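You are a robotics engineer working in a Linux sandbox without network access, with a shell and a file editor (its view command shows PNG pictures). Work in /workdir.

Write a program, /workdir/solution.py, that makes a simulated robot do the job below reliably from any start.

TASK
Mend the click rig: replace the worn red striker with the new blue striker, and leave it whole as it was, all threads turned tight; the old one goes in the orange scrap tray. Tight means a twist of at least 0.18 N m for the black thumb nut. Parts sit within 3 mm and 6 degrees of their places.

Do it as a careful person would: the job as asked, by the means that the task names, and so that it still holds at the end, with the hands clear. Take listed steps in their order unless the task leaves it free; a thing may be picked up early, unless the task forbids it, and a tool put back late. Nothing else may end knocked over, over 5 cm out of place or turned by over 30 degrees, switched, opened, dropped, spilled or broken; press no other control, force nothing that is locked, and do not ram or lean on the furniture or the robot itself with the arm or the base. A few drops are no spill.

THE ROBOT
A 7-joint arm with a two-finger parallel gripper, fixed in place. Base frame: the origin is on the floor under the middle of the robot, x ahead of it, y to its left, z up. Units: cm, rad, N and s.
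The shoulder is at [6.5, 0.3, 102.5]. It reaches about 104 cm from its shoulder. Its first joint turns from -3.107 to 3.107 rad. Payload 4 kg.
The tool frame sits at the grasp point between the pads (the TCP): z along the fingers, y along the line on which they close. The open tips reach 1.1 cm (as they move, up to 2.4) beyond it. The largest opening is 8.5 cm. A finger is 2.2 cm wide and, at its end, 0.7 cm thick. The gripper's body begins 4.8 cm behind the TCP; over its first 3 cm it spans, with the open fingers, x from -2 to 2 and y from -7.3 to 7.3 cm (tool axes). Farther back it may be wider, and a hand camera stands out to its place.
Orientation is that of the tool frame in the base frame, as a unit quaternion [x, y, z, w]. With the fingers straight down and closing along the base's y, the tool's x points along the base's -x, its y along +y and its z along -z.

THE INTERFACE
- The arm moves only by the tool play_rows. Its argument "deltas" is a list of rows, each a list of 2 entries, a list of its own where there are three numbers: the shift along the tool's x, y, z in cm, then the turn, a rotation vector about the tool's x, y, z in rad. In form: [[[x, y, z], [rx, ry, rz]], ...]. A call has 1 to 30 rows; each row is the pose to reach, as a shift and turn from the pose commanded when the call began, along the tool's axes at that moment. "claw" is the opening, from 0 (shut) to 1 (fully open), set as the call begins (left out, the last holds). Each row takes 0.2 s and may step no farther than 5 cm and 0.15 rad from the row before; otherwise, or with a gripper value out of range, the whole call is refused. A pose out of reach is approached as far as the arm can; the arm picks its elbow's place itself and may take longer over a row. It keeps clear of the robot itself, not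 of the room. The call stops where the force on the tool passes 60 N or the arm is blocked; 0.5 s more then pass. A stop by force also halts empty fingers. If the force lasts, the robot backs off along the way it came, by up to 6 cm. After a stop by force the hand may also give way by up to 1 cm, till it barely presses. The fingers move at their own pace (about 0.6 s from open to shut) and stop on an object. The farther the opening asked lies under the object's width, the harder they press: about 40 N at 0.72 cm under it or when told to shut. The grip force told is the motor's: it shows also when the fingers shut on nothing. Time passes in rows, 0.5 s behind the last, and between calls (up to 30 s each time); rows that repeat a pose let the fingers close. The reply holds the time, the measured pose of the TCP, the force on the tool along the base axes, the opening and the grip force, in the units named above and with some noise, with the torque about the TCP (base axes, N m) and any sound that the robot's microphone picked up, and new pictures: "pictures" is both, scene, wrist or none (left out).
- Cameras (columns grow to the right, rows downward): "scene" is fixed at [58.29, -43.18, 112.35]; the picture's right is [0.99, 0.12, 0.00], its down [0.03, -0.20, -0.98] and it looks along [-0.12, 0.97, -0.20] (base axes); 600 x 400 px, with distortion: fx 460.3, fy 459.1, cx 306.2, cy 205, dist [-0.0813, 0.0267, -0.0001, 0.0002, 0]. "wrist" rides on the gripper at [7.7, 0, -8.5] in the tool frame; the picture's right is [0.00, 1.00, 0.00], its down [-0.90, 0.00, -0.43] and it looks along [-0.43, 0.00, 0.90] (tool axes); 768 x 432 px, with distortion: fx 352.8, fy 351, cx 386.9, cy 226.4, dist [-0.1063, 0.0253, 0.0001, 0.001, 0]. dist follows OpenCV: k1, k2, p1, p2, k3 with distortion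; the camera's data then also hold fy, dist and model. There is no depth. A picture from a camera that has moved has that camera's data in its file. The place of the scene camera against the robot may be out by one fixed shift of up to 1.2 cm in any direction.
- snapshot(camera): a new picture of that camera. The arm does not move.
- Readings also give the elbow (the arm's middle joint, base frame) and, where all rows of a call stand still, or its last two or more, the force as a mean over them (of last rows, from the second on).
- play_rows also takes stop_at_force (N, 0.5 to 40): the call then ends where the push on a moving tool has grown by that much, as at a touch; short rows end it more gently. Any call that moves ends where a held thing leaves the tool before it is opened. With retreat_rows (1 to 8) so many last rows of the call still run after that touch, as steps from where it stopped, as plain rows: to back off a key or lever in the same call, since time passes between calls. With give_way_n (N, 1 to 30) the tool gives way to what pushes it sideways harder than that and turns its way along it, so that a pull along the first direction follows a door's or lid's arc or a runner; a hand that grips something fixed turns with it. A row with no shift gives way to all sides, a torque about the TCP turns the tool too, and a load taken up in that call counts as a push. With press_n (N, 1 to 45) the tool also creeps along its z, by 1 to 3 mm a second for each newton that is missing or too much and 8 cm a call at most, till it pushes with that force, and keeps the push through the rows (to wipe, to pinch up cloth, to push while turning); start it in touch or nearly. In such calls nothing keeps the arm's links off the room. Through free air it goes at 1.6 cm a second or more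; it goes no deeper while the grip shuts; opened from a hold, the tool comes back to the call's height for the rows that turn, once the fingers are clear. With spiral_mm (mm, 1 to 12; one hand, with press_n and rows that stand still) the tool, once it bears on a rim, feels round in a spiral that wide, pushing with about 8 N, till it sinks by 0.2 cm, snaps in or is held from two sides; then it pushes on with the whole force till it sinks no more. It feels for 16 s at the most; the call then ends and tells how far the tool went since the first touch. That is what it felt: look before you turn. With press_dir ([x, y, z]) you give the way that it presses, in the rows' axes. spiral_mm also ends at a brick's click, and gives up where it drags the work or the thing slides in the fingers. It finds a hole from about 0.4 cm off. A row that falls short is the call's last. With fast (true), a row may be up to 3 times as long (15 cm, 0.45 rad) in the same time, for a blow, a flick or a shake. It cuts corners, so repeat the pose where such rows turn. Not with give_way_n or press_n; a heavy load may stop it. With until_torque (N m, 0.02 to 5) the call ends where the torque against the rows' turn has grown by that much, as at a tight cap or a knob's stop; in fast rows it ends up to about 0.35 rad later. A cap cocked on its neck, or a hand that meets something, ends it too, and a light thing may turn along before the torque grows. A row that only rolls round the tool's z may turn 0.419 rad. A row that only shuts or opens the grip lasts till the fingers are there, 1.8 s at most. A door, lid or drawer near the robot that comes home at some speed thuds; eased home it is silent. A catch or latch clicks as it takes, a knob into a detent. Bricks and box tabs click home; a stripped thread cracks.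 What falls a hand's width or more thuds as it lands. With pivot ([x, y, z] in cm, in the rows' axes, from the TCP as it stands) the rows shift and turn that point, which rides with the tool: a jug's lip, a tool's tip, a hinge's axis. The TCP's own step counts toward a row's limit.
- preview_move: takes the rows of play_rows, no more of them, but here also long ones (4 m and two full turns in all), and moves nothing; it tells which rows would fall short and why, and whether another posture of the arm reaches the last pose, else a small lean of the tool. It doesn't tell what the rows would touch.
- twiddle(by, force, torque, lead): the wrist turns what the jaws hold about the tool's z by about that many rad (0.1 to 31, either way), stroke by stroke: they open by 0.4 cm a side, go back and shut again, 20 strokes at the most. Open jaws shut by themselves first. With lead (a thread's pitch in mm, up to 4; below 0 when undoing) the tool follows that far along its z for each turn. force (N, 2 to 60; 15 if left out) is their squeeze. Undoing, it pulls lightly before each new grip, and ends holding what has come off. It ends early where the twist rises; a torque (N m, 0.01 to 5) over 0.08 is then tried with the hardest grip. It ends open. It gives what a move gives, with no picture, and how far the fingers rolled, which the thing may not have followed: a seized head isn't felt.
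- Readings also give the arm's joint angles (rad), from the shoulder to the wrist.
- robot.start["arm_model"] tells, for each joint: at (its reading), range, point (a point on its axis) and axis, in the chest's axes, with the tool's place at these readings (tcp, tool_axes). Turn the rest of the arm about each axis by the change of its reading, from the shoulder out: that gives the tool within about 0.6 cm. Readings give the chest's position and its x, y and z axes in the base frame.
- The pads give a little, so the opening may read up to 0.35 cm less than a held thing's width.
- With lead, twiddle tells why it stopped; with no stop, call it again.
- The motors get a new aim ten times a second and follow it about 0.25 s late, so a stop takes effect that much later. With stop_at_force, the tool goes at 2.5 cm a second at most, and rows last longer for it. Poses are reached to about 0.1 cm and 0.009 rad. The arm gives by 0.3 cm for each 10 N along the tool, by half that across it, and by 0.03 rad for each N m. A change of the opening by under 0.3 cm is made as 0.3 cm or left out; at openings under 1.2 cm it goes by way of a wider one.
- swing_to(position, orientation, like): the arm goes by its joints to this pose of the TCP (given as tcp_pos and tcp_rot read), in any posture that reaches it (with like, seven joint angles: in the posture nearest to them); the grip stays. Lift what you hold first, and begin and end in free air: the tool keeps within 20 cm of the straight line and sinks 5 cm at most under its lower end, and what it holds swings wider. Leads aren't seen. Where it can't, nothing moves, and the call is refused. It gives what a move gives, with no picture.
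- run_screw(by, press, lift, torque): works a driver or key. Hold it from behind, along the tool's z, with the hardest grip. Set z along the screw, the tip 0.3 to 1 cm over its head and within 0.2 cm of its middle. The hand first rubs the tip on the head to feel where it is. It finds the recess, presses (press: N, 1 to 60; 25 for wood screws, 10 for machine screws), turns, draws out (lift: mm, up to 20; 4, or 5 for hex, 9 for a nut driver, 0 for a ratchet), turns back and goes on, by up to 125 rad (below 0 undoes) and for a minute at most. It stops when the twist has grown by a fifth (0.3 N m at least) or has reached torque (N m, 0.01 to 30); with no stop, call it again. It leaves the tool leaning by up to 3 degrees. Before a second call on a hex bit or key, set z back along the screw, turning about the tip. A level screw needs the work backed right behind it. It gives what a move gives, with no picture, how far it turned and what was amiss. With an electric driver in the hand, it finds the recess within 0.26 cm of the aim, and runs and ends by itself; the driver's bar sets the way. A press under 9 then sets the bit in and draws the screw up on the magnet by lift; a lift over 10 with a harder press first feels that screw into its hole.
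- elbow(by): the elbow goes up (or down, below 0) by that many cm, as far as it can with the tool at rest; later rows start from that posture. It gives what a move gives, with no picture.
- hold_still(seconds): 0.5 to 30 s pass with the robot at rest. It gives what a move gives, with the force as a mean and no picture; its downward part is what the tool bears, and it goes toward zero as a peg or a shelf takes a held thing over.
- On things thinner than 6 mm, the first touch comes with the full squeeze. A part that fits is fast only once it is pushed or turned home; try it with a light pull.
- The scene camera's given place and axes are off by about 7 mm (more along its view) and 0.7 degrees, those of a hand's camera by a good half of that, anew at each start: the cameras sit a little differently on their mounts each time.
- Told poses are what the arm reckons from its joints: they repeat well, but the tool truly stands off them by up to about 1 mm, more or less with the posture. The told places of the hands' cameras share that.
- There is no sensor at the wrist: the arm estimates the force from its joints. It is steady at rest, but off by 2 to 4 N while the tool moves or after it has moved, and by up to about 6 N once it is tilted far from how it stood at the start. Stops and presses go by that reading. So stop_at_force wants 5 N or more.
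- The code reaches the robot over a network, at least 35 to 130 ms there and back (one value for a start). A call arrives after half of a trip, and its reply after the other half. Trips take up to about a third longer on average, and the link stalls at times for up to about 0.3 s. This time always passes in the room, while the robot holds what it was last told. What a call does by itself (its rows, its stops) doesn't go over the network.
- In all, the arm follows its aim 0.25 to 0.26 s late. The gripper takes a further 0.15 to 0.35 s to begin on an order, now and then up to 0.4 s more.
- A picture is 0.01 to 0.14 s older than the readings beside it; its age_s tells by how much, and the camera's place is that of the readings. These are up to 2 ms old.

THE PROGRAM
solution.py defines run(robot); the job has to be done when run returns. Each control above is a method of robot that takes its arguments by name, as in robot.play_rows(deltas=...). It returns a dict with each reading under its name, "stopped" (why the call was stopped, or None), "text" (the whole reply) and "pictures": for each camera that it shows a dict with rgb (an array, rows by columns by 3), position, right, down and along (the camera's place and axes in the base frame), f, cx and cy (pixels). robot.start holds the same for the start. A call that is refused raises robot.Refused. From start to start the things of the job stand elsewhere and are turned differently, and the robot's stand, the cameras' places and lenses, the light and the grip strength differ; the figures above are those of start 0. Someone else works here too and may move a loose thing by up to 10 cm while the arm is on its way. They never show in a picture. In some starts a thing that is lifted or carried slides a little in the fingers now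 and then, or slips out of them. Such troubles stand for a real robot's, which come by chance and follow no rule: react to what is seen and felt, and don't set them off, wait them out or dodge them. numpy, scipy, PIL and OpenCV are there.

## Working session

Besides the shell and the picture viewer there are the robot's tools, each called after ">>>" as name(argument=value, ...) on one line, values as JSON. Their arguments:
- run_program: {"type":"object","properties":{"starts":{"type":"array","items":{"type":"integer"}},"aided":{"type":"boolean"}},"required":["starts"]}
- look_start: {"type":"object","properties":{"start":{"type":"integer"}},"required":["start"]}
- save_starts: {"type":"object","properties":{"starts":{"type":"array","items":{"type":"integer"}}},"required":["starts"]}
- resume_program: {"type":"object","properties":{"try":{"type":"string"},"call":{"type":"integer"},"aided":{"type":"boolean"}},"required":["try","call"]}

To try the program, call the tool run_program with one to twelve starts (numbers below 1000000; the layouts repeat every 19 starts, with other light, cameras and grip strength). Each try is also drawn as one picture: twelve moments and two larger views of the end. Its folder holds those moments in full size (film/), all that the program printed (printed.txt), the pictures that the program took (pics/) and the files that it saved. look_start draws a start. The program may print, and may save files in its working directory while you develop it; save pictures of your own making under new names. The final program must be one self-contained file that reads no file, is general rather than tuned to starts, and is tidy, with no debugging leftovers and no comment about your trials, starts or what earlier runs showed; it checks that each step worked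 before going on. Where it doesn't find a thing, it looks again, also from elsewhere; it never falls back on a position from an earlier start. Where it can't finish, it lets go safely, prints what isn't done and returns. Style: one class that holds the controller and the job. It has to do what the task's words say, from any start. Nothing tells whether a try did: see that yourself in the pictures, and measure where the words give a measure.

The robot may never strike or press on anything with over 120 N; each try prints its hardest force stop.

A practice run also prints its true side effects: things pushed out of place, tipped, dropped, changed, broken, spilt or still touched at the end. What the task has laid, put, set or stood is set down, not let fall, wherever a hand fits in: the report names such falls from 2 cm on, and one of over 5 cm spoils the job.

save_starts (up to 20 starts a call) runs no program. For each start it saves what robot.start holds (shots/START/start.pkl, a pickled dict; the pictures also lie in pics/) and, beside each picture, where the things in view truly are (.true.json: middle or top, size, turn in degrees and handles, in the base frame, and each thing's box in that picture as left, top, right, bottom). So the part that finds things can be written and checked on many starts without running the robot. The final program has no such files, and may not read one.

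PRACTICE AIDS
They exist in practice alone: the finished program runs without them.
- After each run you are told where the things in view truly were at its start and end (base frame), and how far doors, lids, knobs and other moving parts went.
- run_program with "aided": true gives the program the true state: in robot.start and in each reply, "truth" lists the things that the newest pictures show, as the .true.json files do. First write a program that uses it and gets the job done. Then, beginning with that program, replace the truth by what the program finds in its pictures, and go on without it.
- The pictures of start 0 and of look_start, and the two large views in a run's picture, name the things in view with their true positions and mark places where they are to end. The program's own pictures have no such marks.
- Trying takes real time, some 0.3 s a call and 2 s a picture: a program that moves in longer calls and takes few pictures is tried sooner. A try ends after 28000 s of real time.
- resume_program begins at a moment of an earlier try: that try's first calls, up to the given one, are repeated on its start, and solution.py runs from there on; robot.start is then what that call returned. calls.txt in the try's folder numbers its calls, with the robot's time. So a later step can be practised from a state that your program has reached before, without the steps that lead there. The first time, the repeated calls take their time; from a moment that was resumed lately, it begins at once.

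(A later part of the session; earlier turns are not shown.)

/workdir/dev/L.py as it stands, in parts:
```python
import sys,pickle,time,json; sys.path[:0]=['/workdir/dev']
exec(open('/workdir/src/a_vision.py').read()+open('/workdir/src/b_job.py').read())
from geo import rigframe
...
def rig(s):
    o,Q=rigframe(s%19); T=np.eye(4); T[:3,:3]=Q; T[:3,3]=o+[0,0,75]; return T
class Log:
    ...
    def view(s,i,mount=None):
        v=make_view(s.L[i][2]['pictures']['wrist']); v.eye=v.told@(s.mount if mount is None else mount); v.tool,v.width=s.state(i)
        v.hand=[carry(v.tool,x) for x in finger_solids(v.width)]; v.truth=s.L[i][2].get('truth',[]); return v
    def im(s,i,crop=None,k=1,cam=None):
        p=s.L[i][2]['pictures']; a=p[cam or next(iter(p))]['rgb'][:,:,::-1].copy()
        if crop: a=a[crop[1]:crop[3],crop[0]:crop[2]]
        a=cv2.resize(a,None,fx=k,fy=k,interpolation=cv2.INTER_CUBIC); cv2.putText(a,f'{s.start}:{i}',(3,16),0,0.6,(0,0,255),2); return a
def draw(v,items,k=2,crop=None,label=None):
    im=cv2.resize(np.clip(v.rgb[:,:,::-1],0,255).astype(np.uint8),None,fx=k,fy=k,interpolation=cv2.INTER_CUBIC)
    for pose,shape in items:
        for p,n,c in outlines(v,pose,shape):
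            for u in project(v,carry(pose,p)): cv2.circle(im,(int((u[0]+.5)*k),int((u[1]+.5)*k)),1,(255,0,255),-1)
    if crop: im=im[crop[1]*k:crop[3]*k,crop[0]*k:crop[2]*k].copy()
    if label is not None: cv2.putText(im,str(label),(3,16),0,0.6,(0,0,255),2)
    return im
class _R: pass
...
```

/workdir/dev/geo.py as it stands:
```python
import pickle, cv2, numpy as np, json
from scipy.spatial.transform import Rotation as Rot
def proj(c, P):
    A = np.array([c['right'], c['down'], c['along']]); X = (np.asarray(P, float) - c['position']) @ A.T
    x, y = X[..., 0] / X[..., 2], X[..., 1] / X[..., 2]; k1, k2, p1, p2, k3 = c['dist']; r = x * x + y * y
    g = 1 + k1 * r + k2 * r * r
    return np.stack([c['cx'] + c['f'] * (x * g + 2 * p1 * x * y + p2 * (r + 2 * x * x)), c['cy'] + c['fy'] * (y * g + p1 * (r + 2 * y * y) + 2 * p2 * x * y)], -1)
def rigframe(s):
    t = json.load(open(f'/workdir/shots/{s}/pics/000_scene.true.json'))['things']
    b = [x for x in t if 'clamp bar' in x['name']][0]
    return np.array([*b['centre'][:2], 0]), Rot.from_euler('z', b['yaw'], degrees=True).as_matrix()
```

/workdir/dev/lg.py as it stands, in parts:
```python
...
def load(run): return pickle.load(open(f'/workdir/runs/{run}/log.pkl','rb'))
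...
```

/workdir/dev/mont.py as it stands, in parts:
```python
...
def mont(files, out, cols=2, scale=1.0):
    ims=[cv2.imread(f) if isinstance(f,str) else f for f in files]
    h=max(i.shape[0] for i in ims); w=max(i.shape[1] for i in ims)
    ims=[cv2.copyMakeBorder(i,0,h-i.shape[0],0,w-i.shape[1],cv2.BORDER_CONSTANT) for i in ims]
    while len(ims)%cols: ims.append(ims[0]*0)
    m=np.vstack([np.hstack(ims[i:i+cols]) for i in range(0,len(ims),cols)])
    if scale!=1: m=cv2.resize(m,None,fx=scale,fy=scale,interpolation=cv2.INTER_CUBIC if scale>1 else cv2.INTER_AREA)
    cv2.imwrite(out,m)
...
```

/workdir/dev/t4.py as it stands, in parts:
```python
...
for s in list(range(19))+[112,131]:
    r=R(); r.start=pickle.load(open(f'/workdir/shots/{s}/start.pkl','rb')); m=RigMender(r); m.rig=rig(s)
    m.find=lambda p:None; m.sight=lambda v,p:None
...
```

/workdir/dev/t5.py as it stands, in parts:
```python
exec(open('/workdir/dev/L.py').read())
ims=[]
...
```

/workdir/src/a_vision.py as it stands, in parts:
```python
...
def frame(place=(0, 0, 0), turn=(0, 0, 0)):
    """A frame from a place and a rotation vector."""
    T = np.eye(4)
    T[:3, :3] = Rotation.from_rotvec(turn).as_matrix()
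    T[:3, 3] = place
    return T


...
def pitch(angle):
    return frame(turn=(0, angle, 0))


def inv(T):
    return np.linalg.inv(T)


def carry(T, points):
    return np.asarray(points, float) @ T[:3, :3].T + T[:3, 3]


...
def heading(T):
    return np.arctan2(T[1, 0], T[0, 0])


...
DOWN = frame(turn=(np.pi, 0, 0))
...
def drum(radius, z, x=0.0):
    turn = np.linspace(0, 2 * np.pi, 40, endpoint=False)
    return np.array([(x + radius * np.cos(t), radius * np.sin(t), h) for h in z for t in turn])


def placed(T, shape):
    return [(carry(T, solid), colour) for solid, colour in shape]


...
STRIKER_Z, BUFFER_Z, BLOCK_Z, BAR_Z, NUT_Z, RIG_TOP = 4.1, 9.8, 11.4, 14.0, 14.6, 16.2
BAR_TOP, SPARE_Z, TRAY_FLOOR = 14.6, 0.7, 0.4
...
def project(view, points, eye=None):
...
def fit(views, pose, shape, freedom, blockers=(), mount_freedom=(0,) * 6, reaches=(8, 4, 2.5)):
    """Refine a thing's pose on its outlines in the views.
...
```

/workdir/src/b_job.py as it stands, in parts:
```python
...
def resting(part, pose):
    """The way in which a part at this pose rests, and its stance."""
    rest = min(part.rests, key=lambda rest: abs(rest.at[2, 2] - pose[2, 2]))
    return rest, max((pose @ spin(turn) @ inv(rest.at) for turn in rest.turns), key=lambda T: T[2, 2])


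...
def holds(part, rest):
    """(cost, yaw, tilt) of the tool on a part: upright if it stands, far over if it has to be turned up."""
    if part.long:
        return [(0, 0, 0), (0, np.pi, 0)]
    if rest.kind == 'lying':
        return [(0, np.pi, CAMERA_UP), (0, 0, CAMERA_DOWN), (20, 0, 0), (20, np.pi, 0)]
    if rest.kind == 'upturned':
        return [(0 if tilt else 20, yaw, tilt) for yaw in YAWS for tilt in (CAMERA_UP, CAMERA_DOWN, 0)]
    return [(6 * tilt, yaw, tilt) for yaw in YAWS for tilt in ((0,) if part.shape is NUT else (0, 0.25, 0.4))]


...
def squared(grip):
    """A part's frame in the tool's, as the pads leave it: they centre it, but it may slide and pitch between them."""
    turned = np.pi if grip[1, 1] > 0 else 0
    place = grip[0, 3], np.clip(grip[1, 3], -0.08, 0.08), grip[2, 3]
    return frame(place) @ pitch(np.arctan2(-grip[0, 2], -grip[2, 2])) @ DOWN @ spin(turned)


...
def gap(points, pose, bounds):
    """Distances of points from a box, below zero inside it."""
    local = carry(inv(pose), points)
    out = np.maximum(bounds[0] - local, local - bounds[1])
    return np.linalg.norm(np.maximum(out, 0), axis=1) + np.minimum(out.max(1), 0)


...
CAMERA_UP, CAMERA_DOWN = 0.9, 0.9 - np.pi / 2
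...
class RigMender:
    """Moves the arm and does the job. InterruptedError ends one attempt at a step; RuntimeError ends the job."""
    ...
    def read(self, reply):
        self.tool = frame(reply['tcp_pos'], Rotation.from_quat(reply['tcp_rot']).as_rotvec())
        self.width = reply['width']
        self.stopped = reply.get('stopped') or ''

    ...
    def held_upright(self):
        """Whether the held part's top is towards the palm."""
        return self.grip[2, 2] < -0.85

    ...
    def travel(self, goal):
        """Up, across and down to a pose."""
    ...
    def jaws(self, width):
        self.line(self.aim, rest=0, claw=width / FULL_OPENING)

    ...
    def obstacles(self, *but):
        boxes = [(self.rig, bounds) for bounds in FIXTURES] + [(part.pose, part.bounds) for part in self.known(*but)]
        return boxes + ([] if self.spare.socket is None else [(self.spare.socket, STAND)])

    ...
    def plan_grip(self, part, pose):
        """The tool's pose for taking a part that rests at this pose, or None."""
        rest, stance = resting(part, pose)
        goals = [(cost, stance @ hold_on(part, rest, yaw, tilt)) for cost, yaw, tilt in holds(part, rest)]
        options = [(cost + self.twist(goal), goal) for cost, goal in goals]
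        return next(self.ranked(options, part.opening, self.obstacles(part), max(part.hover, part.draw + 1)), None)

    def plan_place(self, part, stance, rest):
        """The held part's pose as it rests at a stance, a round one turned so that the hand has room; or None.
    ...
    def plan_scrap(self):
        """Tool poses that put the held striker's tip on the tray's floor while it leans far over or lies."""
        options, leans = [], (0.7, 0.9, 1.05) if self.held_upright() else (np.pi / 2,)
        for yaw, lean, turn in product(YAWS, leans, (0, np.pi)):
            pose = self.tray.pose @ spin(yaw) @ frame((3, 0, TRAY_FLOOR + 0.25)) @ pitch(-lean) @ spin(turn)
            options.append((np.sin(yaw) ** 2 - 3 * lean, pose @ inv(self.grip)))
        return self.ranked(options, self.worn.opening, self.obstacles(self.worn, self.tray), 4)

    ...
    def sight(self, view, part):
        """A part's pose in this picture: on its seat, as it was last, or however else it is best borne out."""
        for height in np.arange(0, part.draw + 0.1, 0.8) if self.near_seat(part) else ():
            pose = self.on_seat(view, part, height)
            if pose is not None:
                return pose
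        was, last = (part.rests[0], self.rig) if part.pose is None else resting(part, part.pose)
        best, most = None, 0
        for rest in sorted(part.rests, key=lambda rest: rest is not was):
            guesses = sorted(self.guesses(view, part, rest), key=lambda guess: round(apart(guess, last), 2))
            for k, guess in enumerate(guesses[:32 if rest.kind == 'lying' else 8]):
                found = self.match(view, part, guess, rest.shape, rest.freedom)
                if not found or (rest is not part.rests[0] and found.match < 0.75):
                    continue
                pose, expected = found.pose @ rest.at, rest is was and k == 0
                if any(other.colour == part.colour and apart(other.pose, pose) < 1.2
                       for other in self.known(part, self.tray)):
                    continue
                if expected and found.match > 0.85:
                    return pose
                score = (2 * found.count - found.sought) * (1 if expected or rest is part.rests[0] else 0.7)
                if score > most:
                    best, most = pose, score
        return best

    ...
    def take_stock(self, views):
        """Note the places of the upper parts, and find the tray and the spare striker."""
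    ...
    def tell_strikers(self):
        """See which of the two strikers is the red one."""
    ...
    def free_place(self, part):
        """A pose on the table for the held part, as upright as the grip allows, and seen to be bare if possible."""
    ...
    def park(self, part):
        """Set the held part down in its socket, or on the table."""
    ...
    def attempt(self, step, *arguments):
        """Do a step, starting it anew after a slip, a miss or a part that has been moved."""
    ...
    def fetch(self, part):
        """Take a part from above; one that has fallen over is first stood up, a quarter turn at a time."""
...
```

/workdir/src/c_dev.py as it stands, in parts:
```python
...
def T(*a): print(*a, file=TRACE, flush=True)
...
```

View /tmp/a.png

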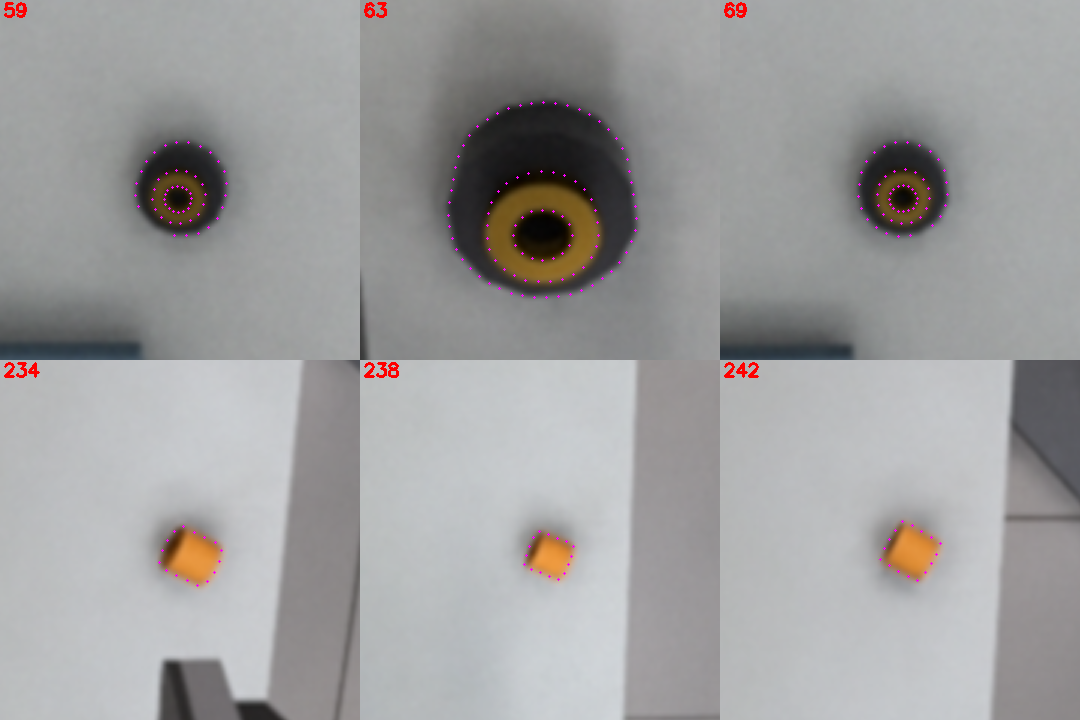

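```bash
cd /workdir && sed -i 's/if not found or (rest is not part.rests\[0\] and found.match < 0.75):/if not found or (rest is not part.rests[0] and (found.match < 0.75 or found.count < 13)):/' src/b_job.py && cat > dev/t6.py <<'EOF'
exec(open('/workdir/dev/L.py').read())
from multiprocessing import Pool
def job(s):
    rng=np.random.default_rng(s)
    r=_R(); r.start=pickle.load(open(f'/workdir/shots/{s}/start.pkl','rb')); m=RigMender(r); m.rig=rig(s)
    m.find=lambda p:None; m.sight=lambda v,p:None
    m.take_stock([]); m.tray.pose=m.rig@frame((-26,4,0)); m.spare.pose=m.spare.socket=m.rig@frame((22,4,SPARE_Z))
    for part,x,z in ((m.worn,-1.6,STRIKER_Z),(m.buffer,-1.6,BUFFER_Z),(m.good,1.6,STRIKER_Z),(m.good_buffer,1.6,BUFFER_Z)): part.pose=part.home=m.rig@frame((x,0,z))
    m.worn.socket=m.spare.home=m.worn.home; m.buffer.spot=m.worn.spot=m.spare.spot=(-15,-11.5)
    m.travel=lambda g:None; m.look=lambda:None; globals()['is_bare']=lambda *a:True
    out=[]
    def cycle(part):
        log=''
        for _ in range(6):
            g=m.plan_grip(part,part.pose)
            if g is None: return log+'!nogrip'
            m.held=part; m.grip=squared(inv(g)@part.pose); kind=resting(part,part.pose)[0].kind
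            log+=kind[0].upper() if g[2,2]>-0.9 else kind[0]
            if m.held_upright(): return log
            if part is m.worn: return log+('T' if next(m.plan_scrap(),None) is not None else '!tray')
            p=m.plan_place(part,part.socket,part.rests[0]) if part.socket is not None else None
            try: part.pose=p if p is not None else m.free_place(part)
            except RuntimeError: return log+'!noplace'
            m.held=None
        return log+'!loop'
    for part in m.nuts+[m.bar,m.block,m.buffer]:
        g=m.plan_grip(part,part.pose); m.held=part; m.grip=squared(inv(g)@part.pose); part.pose=m.free_place(part); m.held=None
        out.append(str((inv(m.rig)@part.pose)[:2,3].round(0).astype(int).tolist()).replace(' ',''))
    for part,k in ((m.nuts[0],1),(m.nuts[1],2),(m.buffer,1),(m.spare,1),(m.worn,1)):
        keep=part.pose; res=[]
        for _ in range(3):
            while True:
                S=m.rig@frame((rng.uniform(-25,25),rng.uniform(-19,5),0),(0,0,rng.uniform(0,7)))
                if min(gap(carry(S,[(0,0,.5)]),*b)[0] for b in m.obstacles(part)[1:])>(4.5 if k==1 and part.draw>2 else 2): break
            part.pose=S@part.rests[k].at; res.append(cycle(part)); m.held=None
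        part.pose=keep; out.append(','.join(res))
    return f'{s} '+' | '.join(out)
t=time.time()
with Pool(2) as p:
    for l in p.imap(job,range(19)): print(l)
print(time.time()-t)
EOF
python3 dev/t6.py
```

```text
0 [-24,-12] | [18,-12] | [0,-18] | [0,-12] | [-15,-12] | !nogrip,Ls,Ls | ULs,ULs,ULs | lLs,lLs,Ls | lLs,lLs,Ls | lT,LT,LT
1 [-24,-12] | [18,-12] | [0,-18] | [0,-12] | [-15,-11] | Ls,lLs,Ls | ULs,ULs,ULs | Ls,Ls,lLs | lLs,Ls,Ls | lT,LT,lT
2 [-24,-12] | [18,-12] | [0,-18] | [0,-12] | [-15,-12] | lLs,Ls,lLs | ULs,ULs,ULs | lLs,lLs,Ls | Ls,lLs,Ls | LT,LT,lT
3 [-24,-12] | [18,-12] | [0,-18] | [0,-12] | [-15,-11] | Ls,Ls,Ls | ULs,ULs,ULs | Ls,Ls,!nogrip | lLs,Ls,lLs | lT,lT,lT
4 [-24,-12] | [18,-12] | [0,-18] | [0,-12] | [-15,-12] | lLs,Ls,lLs | ULs,ULs,ULs | !nogrip,Ls,Ls | lLs,lLs,Ls | lT,LT,LT
5 [-24,-12] | [18,-12] | [0,-18] | [0,-12] | [-15,-12] | lLs,lLs,lLs | ULs,ULs,ULs | lLs,Ls,Ls | lLs,lLs,Ls | lT,lT,LT
6 [-24,-12] | [18,-12] | [0,-18] | [0,-12] | [-15,-12] | Ls,lLs,Ls | ULs,ULs,ULs | Ls,Ls,Ls | lLs,lLs,lLs | lT,lT,LT
7 [-24,-12] | [18,-12] | [0,-18] | [0,-12] | [-15,-12] | Ls,lLs,Ls | ULs,ULs,ULs | !nogrip,lLs,lLs | lLs,lLs,Ls | LT,lT,LT
8 [-24,-12] | [18,-12] | [0,-18] | [0,-12] | [-15,-12] | lLs,!nogrip,Ls | ULs,ULs,ULs | !nogrip,lLs,Ls | Ls,Ls,lLs | lT,LT,lT
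9 [-24,-12] | [18,-12] | [0,-18] | [0,-12] | [-15,-12] | lLs,!nogrip,!nogrip | ULs,ULs,ULs | lLs,Ls,lLs | lLs,lLs,lLs | LT,lT,lT
10 [-24,-12] | [18,-12] | [0,-19] | [0,-12] | [-15,-12] | Ls,lLs,Ls | ULs,ULs,ULs | lLs,lLs,lLs | lLs,lLs,Ls | lT,lT,lT
11 [-24,-12] | [18,-12] | [0,-18] | [0,-12] | [-15,-12] | lLs,Ls,Ls | ULs,ULs,ULs | lLs,Ls,!nogrip | lLs,Ls,Ls | lT,lT,lT
12 [-24,-12] | [18,-12] | [0,-18] | [0,-12] | [-15,-12] | lLs,Ls,!nogrip | ULs,ULs,ULs | lLs,lLs,Ls | lLs,Ls,lLs | lT,LT,lT
13 [-24,-12] | [18,-12] | [0,-18] | [0,-12] | [-15,-12] | !nogrip,Ls,Ls | ULs,ULs,ULs | lLs,lLs,lLs | lLs,lLs,Ls | LT,lT,lT
14 [-24,-12] | [18,-12] | [0,-18] | [0,-12] | [-15,-12] | lLs,lLs,lLs | ULs,ULs,ULs | !nogrip,lLs,lLs | Ls,Ls,Ls | lT,LT,LT
15 [-24,-12] | [18,-12] | [0,-18] | [0,-12] | [-15,-12] | lLs,Ls,lLs | ULs,uULs,ULs | lLs,lLs,Ls | lLs,lLs,lLs | LT,lT,lT
16 [-24,-11] | [18,-11] | [0,-18] | [0,-11] | [-15,-11] | !nogrip,Ls,lLs | ULs,ULs,ULs | !nogrip,lLs,lLs | Ls,lLs,Ls | LT,lT,LT
17 [-24,-12] | [18,-12] | [0,-18] | [0,-12] | [-15,-12] | lLs,lLs,lLs | ULs,ULs,ULs | lLs,lLs,lLs | Ls,lLs,lLs | lT,lT,LT
18 [-24,-12] | [18,-12] | [0,-18] | [0,-12] | [-15,-12] | lLs,Ls,lLs | ULs,ULs,ULs | Ls,Ls,lLs | lLs,lLs,Ls | LT,LT,LT
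52.25888204574585
```

```bash
cd /workdir && python3 - <<'EOF'
p='/workdir/src/b_job.py'; s=open(p).read()
old="        return [(0, np.pi, CAMERA_UP), (0, 0, CAMERA_DOWN), (20, 0, 0), (20, np.pi, 0)]\n"
new="""        to_move = [(20 + 6 * abs(tilt), yaw, tilt) for yaw in (0, np.pi) for tilt in (0, 0.4, -0.4)]
        return [(0, np.pi, CAMERA_UP), (0, 0, CAMERA_DOWN)] + to_move
"""
assert old in s; open(p,'w').write(s.replace(old,new))
EOF
cat > dev/x3.py <<'EOF'
def body(m,spy):
    def tr(word):
        for t in spy.truth:
            if word in t['name']: T('   TRUE',t['name'],carry(inv(m.rig),t['centre']),'yaw',t['yaw'],'tilt',t.get('tilt'))
    def drop(part,x,y,h,tilt,yaw=0):
        m.attempt(m.take,part); T('>>> DROP',part.name)
        m.travel(m.rig@frame((x,y,h),(0,0,yaw))@DOWN@pitch(tilt)); m.held=None; m.jaws(part.opening)
        m.robot.hold_still(seconds=2)
    def safe(f,*a):
        try: m.attempt(f,*a)
        except RuntimeError as e: T('!!! GAVE UP',e)
    def stand(p): m.fetch(p); m.park(p)
    m.nuts[0].spot=(-24,-11.5); m.nuts[1].spot=(18,-11.5); m.tell_strikers()
    drop(m.nuts[0],-24,-10,12,0.9,0.3); safe(stand,m.nuts[0])
    drop(m.buffer,-17,-10,7,0.9,-0.4); safe(stand,m.buffer)
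    drop(m.worn,-17,-15,9,0.6,0.8); safe(m.scrap,m.worn)
    drop(m.spare,19,-8,9,0.6,1.0); safe(m.put_on,m.spare)
    safe(m.put_on,m.buffer)
EOF
python3 dev/res.py 014_start313 5 dev/x3.py; python3 dev/res.py 014_start313 6 dev/x3.py
```

```text
resume at call 129
resume at call 133
```

>>> resume_program(try="014_start313", call=133, aided=true)

```text
start 313: the program ran to its end; ended at 1419 s after 519 calls; force stops 0; side effects: none; picture: runs/016_start313/film.png
truly, at the start (base frame, cm): new blue striker middle [71.8, 17.3, 79.0], turned -45.0 degrees; blue striker middle [54.5, 28.9, 82.4], turned -45.0 degrees; orange buffer middle [52.3, 31.2, 85.5], turned -45.0 degrees; orange buffer middle [54.5, 28.9, 85.5], turned -45.0 degrees; white coil block middle [53.4, 30.1, 87.7], turned -45.0 degrees; yellow clamp bar middle [53.4, 30.1, 89.3], turned -45.0 degrees; black thumb nut middle [47.2, 36.3, 90.4], turned -45.0 degrees; black thumb nut middle [59.6, 23.8, 90.4], turned -45.0 degrees; worn red striker middle [52.3, 31.2, 82.4], turned -45.0 degrees; orange scrap tray top [37.8, 51.3, 75.4], turned -45.0 degrees
truly, at the end (base frame, cm): new blue striker middle [57.6, 10.3, 75.8], turned -104.0 degrees; blue striker middle [54.5, 28.9, 82.4], turned -45.0 degrees; orange buffer middle [45.9, 39.2, 76.9], turned 129.0 degrees; orange buffer middle [54.5, 28.9, 85.5], turned -45.0 degrees; white coil block middle [45.4, 22.0, 76.3], turned -45.0 degrees; yellow clamp bar middle [40.4, 17.0, 75.3], turned -45.0 degrees; black thumb nut middle [42.2, 21.0, 76.3], turned -65.0 degrees; worn red striker middle [38.3, 51.3, 76.2], turned 60.0 degrees; orange scrap tray top [37.8, 51.3, 75.4], turned -45.0 degrees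; yellow speed button middle [55.8, 32.4, 79.6], slid to -0.0 (shut 0.0, open 0.1); right mouse button middle [53.3, 32.5, 78.9], turned to -0.0 degrees (shut 0.0, open 1.0); scroll wheel middle [54.0, 30.7, 78.6], turned to -0.0 degrees (shut 0.0, open 360.0); frosted light guide middle [57.2, 33.9, 79.0], turned -45.0 degrees; left mouse button middle [55.9, 30.0, 78.9], turned to -0.0 degrees (shut 0.0, open 1.0); yellow thumb button middle [57.8, 30.1, 78.4], slid to -0.0 (shut 0.0, open 0.1); white palm cover middle [59.2, 35.9, 78.6], turned -45.0 degrees
truly, parts that move: left mouse button turns from 0 (shut) to 1 (open) degrees: -0 at the start, -0 to -0 on the way, -0 at the end; right mouse button turns from 0 (shut) to 1 (open) degrees: -0 at the start, -0 to -0 on the way, -0 at the end; yellow speed button slides from 0 (shut) to 1 (open) mm: -0 at the start, -0 to -0 on the way, -0 at the end; yellow thumb button slides from 0 (shut) to 1 (open) mm: -0 at the start, -0 to -0 on the way, -0 at the end; scroll wheel turns from 0 (shut) to 360 (open) degrees: -0 at the start, -0 to -0 on the way, -0 at the end
trying again: there is no room to take the left thumb nut
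trying again: there is no room to take the left thumb nut
trying again: there is no room to take the left thumb nut
trying again: the fingers met something beside the left thumb nut
trying again: there is no room to take the left thumb nut
trying again: the fingers met something beside the left thumb nut
trying again: the worn striker is no longer where it was seen
trying again: the new striker is no longer where it was seen
trying again: the new striker is no longer where it was seen
trying again: the new striker is no longer where it was seen
trying again: the new striker is no longer where it was seen
trying again: the new striker is no longer where it was seen
trying again: the new striker is no longer where it was seen
trying again: the buffer would not go on its seat
trying again: the buffer would not go on its seat
trying again: the buffer would not go on its seat
trying again: the buffer would not go on its seat
trying again: the buffer is no longer where it was seen
trying again: the buffer slipped out of the fingers
```

```bash
cd /workdir && grep -v "fit m" runs/016_start313/trace.txt | grep -E "snap|sight|!!!|>>>|=== |grip|heard" | cut -c1-170 | head -120
```

```text
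[3] snap wrist
=== step 0 take left thumb nut call 3
[6] snap wrist
    sight left thumb nut standing [ 18.01 -11.52   0.  ] y-0.0 up1.000 err [ 0.1  -0.04 -0.08] tilt 0
[10] snap wrist
    sight left thumb nut standing [ 18.  -11.5   0. ] y-0.0 up1.000 err [ 0.09 -0.02 -0.08] tilt 0
>>> DROP left thumb nut
[18] play_ t=645.4 [-23.97 -10.    11.98] y17.1 w=4.37 Fz=0.7 claw=0.52 heard: thud
=== step 1 stand left thumb nut call 19
[23] snap wrist
    sight left thumb nut None
[27] snap wrist
    sight left thumb nut None
[31] snap wrist
    sight left thumb nut None
[35] snap wrist
    sight left thumb nut None
[39] snap wrist
    sight left thumb nut None
[43] snap wrist
    sight left thumb nut None
[47] snap wrist
    sight left thumb nut lying [ -1.7  -14.81  -0.  ] y-108.6 up0.000 err [ 0.06  0.01 -0.01] tilt 90
!!! pick: there is no room to take the left thumb nut
[53] snap wrist
    sight left thumb nut lying [ -1.68 -14.81   0.  ] y-109.5 up0.000 err [ 0.09  0.02 -0.01] tilt 90
!!! pick: there is no room to take the left thumb nut
[59] snap wrist
    sight left thumb nut lying [ -1.69 -14.8    0.  ] y-110.3 up0.000 err [ 0.09  0.02 -0.01] tilt 90
!!! pick: there is no room to take the left thumb nut
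[65] snap wrist
    sight left thumb nut None
[69] snap wrist
    sight left thumb nut lying [ -1.68 -14.88   0.  ] y-106.4 up0.000 err [ 0.07 -0.05 -0.01] tilt 90
[73] snap wrist
    sight left thumb nut lying [ -1.73 -14.79   0.  ] y-108.8 up0.000 err [ 0.03  0.04 -0.01] tilt 90
!!! pick: the fingers met something beside the left thumb nut
[81] snap wrist
    sight left thumb nut lying [ -1.68 -14.79  -0.  ] y-111.3 up0.000 err [ 0.1   0.03 -0.01] tilt 90
!!! pick: there is no room to take the left thumb nut
[87] snap wrist
    sight left thumb nut None
[91] snap wrist
    sight left thumb nut lying [ -1.66 -14.89   0.  ] y-106.1 up0.000 err [ 0.08 -0.06 -0.01] tilt 90
[95] snap wrist
    sight left thumb nut lying [ -1.75 -14.8    0.  ] y-109.0 up0.000 err [ 0.02  0.03 -0.01] tilt 90
!!! pick: the fingers met something beside the left thumb nut
!!! GAVE UP the same step went wrong again and again
=== step 2 take buffer call 99
[103] snap wrist
    sight buffer standing [-1.6  0.   9.8] y0.0 up1.000 err [ 0.09 -0.02 -0.06] tilt 0
[107] snap wrist
    sight buffer standing [-1.6  0.   9.8] y0.0 up1.000 err [ 0.09 -0.02 -0.06] tilt 0
>>> DROP buffer
=== step 3 stand buffer call 116
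[120] snap wrist
    sight buffer lying [-17.49  -8.51  -0.  ] y-64.6 up0.000 err [0.22 0.01 0.03] tilt 90
[124] snap wrist
    sight buffer lying [-17.55  -8.56   0.  ] y-69.2 up0.000 err [ 0.17 -0.03  0.03] tilt 90
[132] snap wrist
[135] snap wrist
    grip True [-0.83 -0.03  1.83] p-90.1 err [ 0.19  0.05 -0.05] tilt 89
[143] snap wrist
    sight buffer lying [-15.   -11.42   0.  ] y0.1 up0.000 err [0.19 0.03 0.03] tilt 90
[147] snap wrist
    sight buffer lying [-15.01 -11.49   0.  ] y0.4 up0.000 err [ 0.18 -0.03  0.03] tilt 90
[155] snap wrist
[158] snap wrist
    grip True [-0.2  -0.03  2.74] p-51.7 err [ 0.06 -0.02  0.17] tilt 0
[166] snap wrist
    sight buffer standing [-14.99 -11.49   0.  ] y-0.0 up1.000 err [ 0.05  0.03 -0.06] tilt 0
[170] snap wrist
    sight buffer standing [-15.04 -11.5    0.  ] y-0.0 up1.000 err [-0.01  0.03 -0.06] tilt 0
[178] snap wrist
[181] snap wrist
    grip True [ 0.05 -0.01  2.65] p-0.1 err [ 0.04 -0.02 -0.07] tilt 0
=== step 4 take worn striker call 185
[189] snap wrist
    sight worn striker standing [-1.6  0.   4.1] y0.0 up1.000 err [ 0.16  0.05 -0.06] tilt 0
[193] snap wrist
    sight worn striker standing [-1.6  0.   4.1] y0.0 up1.000 err [ 0.16  0.05 -0.06] tilt 0
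>>> DROP worn striker
=== step 5 scrap worn striker call 202
[206] snap wrist
    sight scrap tray standing [-26.11   4.1    0.  ] y0.0 up1.000 err [ 0.05  0.15 -0.05] tilt 0
[207] snap wrist
[210] snap wrist
    sight worn striker None
[214] snap wrist
    sight worn striker None
[218] snap wrist
    sight worn striker None
[222] snap wrist
    sight worn striker lying [-21.26 -19.19  -0.  ] y45.0 up0.000 err [-0.86 -0.87 -0.09] tilt 90
[226] snap wrist
    sight worn striker None
!!! pick: the worn striker is no longer where it was seen
[232] snap wrist
    sight scrap tray standing [-26.12   4.07   0.  ] y0.0 up1.000 err [ 0.04  0.13 -0.05] tilt 0
[233] snap wrist
[236] snap wrist
    sight worn striker lying [-21.8 -19.8  -0. ] y-134.6 up0.000 err [ 0.   -0.06 -0.09] tilt 90
[240] snap wrist
    sight worn striker lying [-21.66 -19.66   0.  ] y-135.3 up0.000 err [ 0.16  0.07 -0.09] tilt 90
[248] snap wrist
    sight scrap tray standing [-26.11   4.06   0.  ] y0.0 up1.000 err [ 0.05  0.12 -0.05] tilt 0
[249] snap wrist
    grip True [-2.97 -0.    4.84] p-51.6 err [ 0.03  0.06 -0.13] tilt 52
[252] snap wrist
[260] snap wrist
    sight scrap tray standing [-26.1    4.11   0.  ] y0.0 up1.000 err [ 0.06  0.17 -0.05] tilt 0
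[261] snap wrist
=== step 6 take new striker call 261
[264] snap wrist
    sight new striker standing [21.99  4.    0.7 ] y-0.0 up1.000 err [ 0.07 -0.02 -0.06] tilt 0
[268] snap wrist
    sight new striker standing [21.99  3.98  0.7 ] y-0.0 up1.000 err [ 0.07 -0.04 -0.06] tilt 0
>>> DROP new striker
=== step 7 put_on new striker call 277
[281] snap wrist
```

View /workdir/runs/016_start313/film.png

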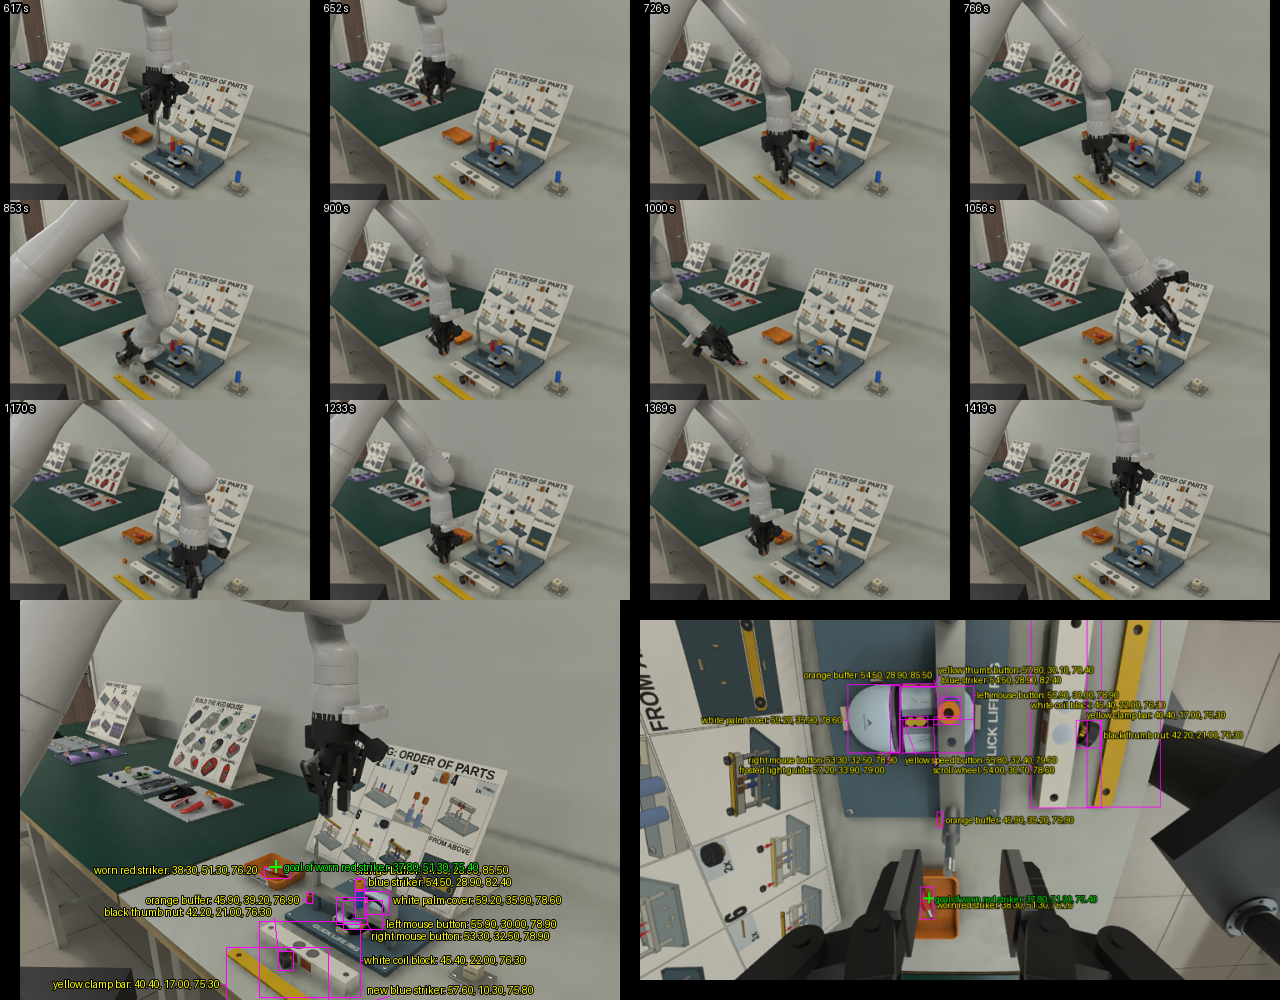

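```bash
cd /workdir && awk '/>>> DROP new striker/,/=== step 8/' runs/016_start313/trace.txt | grep -E "snap|sight|!!!|>>>|=== |grip|heard" | cut -c1-150 | head -24; awk '/^\[226\]/,/^!!!/' runs/016_start313/trace.txt | tr '\n' ' ' | sed 's/  */ /g' | cut -c1-600
```

```text
>>> DROP new striker
=== step 7 put_on new striker call 277
[281] snap wrist
    sight new striker None
[285] snap wrist
    sight new striker None
[289] snap wrist
    sight new striker None
[293] snap wrist
    sight new striker lying [ 16.83 -11.22  -0.  ] y53.2 up0.000 err [-0.63 -1.04 -0.09] tilt 90
[297] snap wrist
    sight new striker None
!!! pick: the new striker is no longer where it was seen
[303] snap wrist
    sight new striker lying [ 16.31 -11.91  -0.  ] y-126.4 up0.000 err [ 0.05 -0.12 -0.09] tilt 90
[307] snap wrist
    sight new striker None
!!! pick: the new striker is no longer where it was seen
[313] snap wrist
    sight new striker lying [ 16.2  -12.12   0.  ] y-125.8 up0.000 err [-0.07 -0.33 -0.09] tilt 90
[317] snap wrist
    sight new striker None
!!! pick: the new striker is no longer where it was seen
[323] snap wrist
[226] snap wrist fit m0.67 n46 fit m0.67 n46 fit m0.17 n13 fit m0.21 n17 fit m0.06 n6 fit m0.06 n6 fit m0.13 n11 fit m0.13 n12 fit m0.71 n55 fit m0.24 n15 fit m0.04 n3 fit m0.39 n12 fit m0.09 n6 fit m0.05 n4 fit m0.17 n8 fit m0.02 n2 fit m0.08 n6 fit m0.06 n4 fit m0.00 n0 sight worn striker None !!! pick: the worn striker is no longer where it was seen 
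```

```bash
cd /workdir && cat > dev/t7.py <<'EOF'
exec(open('/workdir/dev/L.py').read())
lg=Log('016_start313'); ims=[]
import re
sp=[i for i in lg.snaps if 278<i<300]; print(sp)
for i,word in [(222,'worn'),(226,'worn'),(236,'worn'),(240,'worn')]+[(i,'new blue') for i in sp[:4]]+[(65,'thumb nut'),(73,'thumb nut'),(147,'buffer'),(158,'buffer')]:
    v=lg.view(i); c=[np.array(t['centre']) for t in v.truth if word in t['name'] and t['centre'][2]<80]
    if not c: continue
    c=min(c,key=lambda c:np.linalg.norm(c-v.tool[:3,3]))
    u=np.clip(project(v,c).astype(int),90,(678,342)); ims.append(lg.im(i,(u[0]-90,u[1]-90,u[0]+90,u[1]+90),2))
mont(ims,'/tmp/a.png',4)
EOF
python3 dev/t7.py
```

```text
[281, 285, 289, 293, 297]
```

View /tmp/a.png

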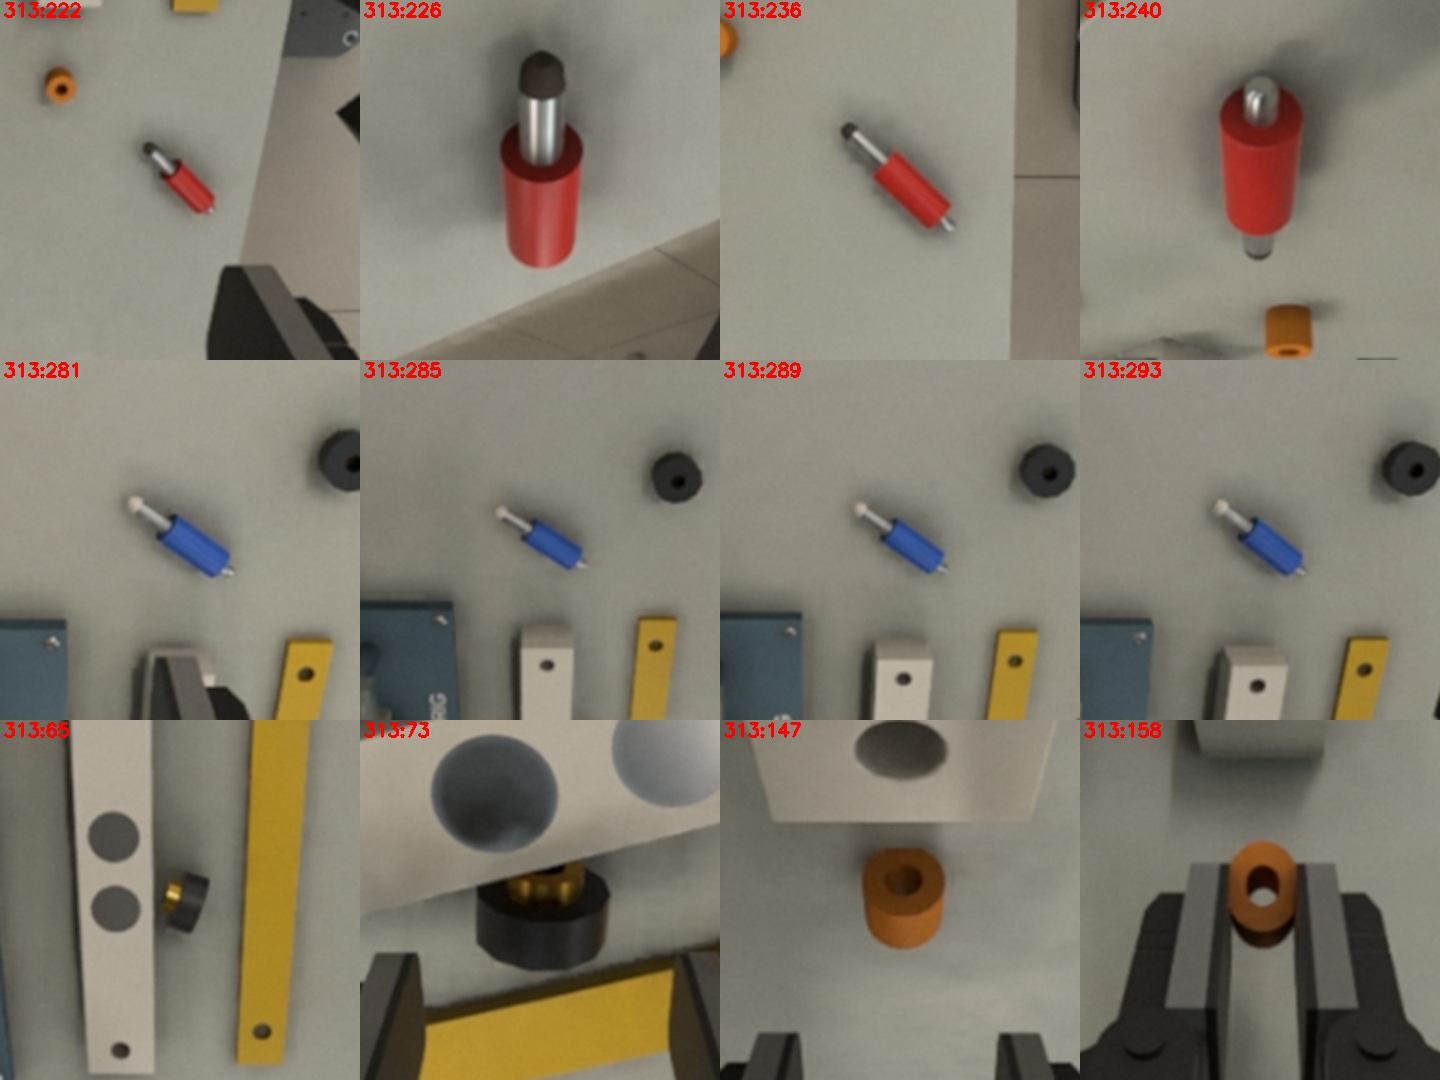

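```bash
cd /workdir && cat > dev/t8.py <<'EOF'
exec(open('/workdir/dev/L.py').read())
lg=Log('016_start313'); ims=[]
at=frame((-3.3,0,0.77))@pitch(np.pi/2)
for i,word,col,yaw in [(226,'worn','red',-135),(236,'worn','red',-135),(240,'worn','red',-135),(281,'new blue','blue',-126),(297,'new blue','blue',-126),(307,'new blue','blue',-126)]:
    v=lg.view(i); t=[t for t in v.truth if word in t['name']][0]; c=np.array(t['centre'])+lg.rig[:3,:3]@(0.09,-0.02,0)
    S=frame((c[0],c[1],lg.rig[2,3]),(0,0,heading(lg.rig)+np.radians(yaw)))
    res=[]
    for lo in (2.2,2.35,2.5,2.65):
        f=fit([v],S,placed(at,[(drum(0.77,(lo,5.7)),col)]),(1,1,0,0,0,.3),reaches=(12,6,3,2.5)); res.append(f'{lo}: m{f.match:.2f} {(inv(S)@f.pose)[:2,3]}')
    print(i,t.get('size'),*res)
    sh=placed(at,[(drum(0.77,(2.5,5.7)),col),(drum(0.28,(5.7,6.6)),'steel'),(drum(0.39,(0.1,2.5)),'steel')])
    f=fit([v],S,sh[:1],(1,1,0,0,0,.3),reaches=(12,6,3,2.5))
    u=np.clip(project(v,c).astype(int),70,(698,362)); ims.append(draw(v,[(f.pose,sh)],3,(u[0]-70,u[1]-70,u[0]+70,u[1]+70),i))
mont(ims,'/tmp/a.png',3)
EOF
python3 dev/t8.py
```

```text
226 [1.6, 1.6, 6.6] 2.2: m0.82 [ 0.16 -0.08] 2.35: m0.84 [ 0.08 -0.07] 2.5: m0.71 [-0.08 -0.07] 2.65: m0.68 [-0.24 -0.08]
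236 [1.6, 1.6, 6.6] 2.2: m0.97 [ 0.01 -0.04] 2.35: m1.00 [-0.04 -0.04] 2.5: m1.00 [-0.12 -0.03] 2.65: m0.85 [-0.27 -0.03]
240 [1.6, 1.6, 6.6] 2.2: m0.90 [-0.12 -0.01] 2.35: m0.90 [-0.17 -0.01] 2.5: m0.73 [-0.15 -0.01] 2.65: m0.72 [-0.15 -0.01]
281 [1.6, 1.6, 6.6] 2.2: m0.85 [0.   0.05] 2.35: m0.92 [-0.01  0.05] 2.5: m0.88 [0.   0.04] 2.65: m0.96 [0.02 0.04]
297 [1.6, 1.6, 6.6] 2.2: m0.80 [0.04 0.02] 2.35: m0.88 [0.04 0.02] 2.5: m0.83 [0.04 0.02] 2.65: m0.85 [0.06 0.02]
307 [1.6, 1.6, 6.6] 2.2: m0.79 [0.03 0.02] 2.35: m0.84 [0.03 0.02] 2.5: m0.82 [0.04 0.02] 2.65: m0.90 [0.05 0.02]
```

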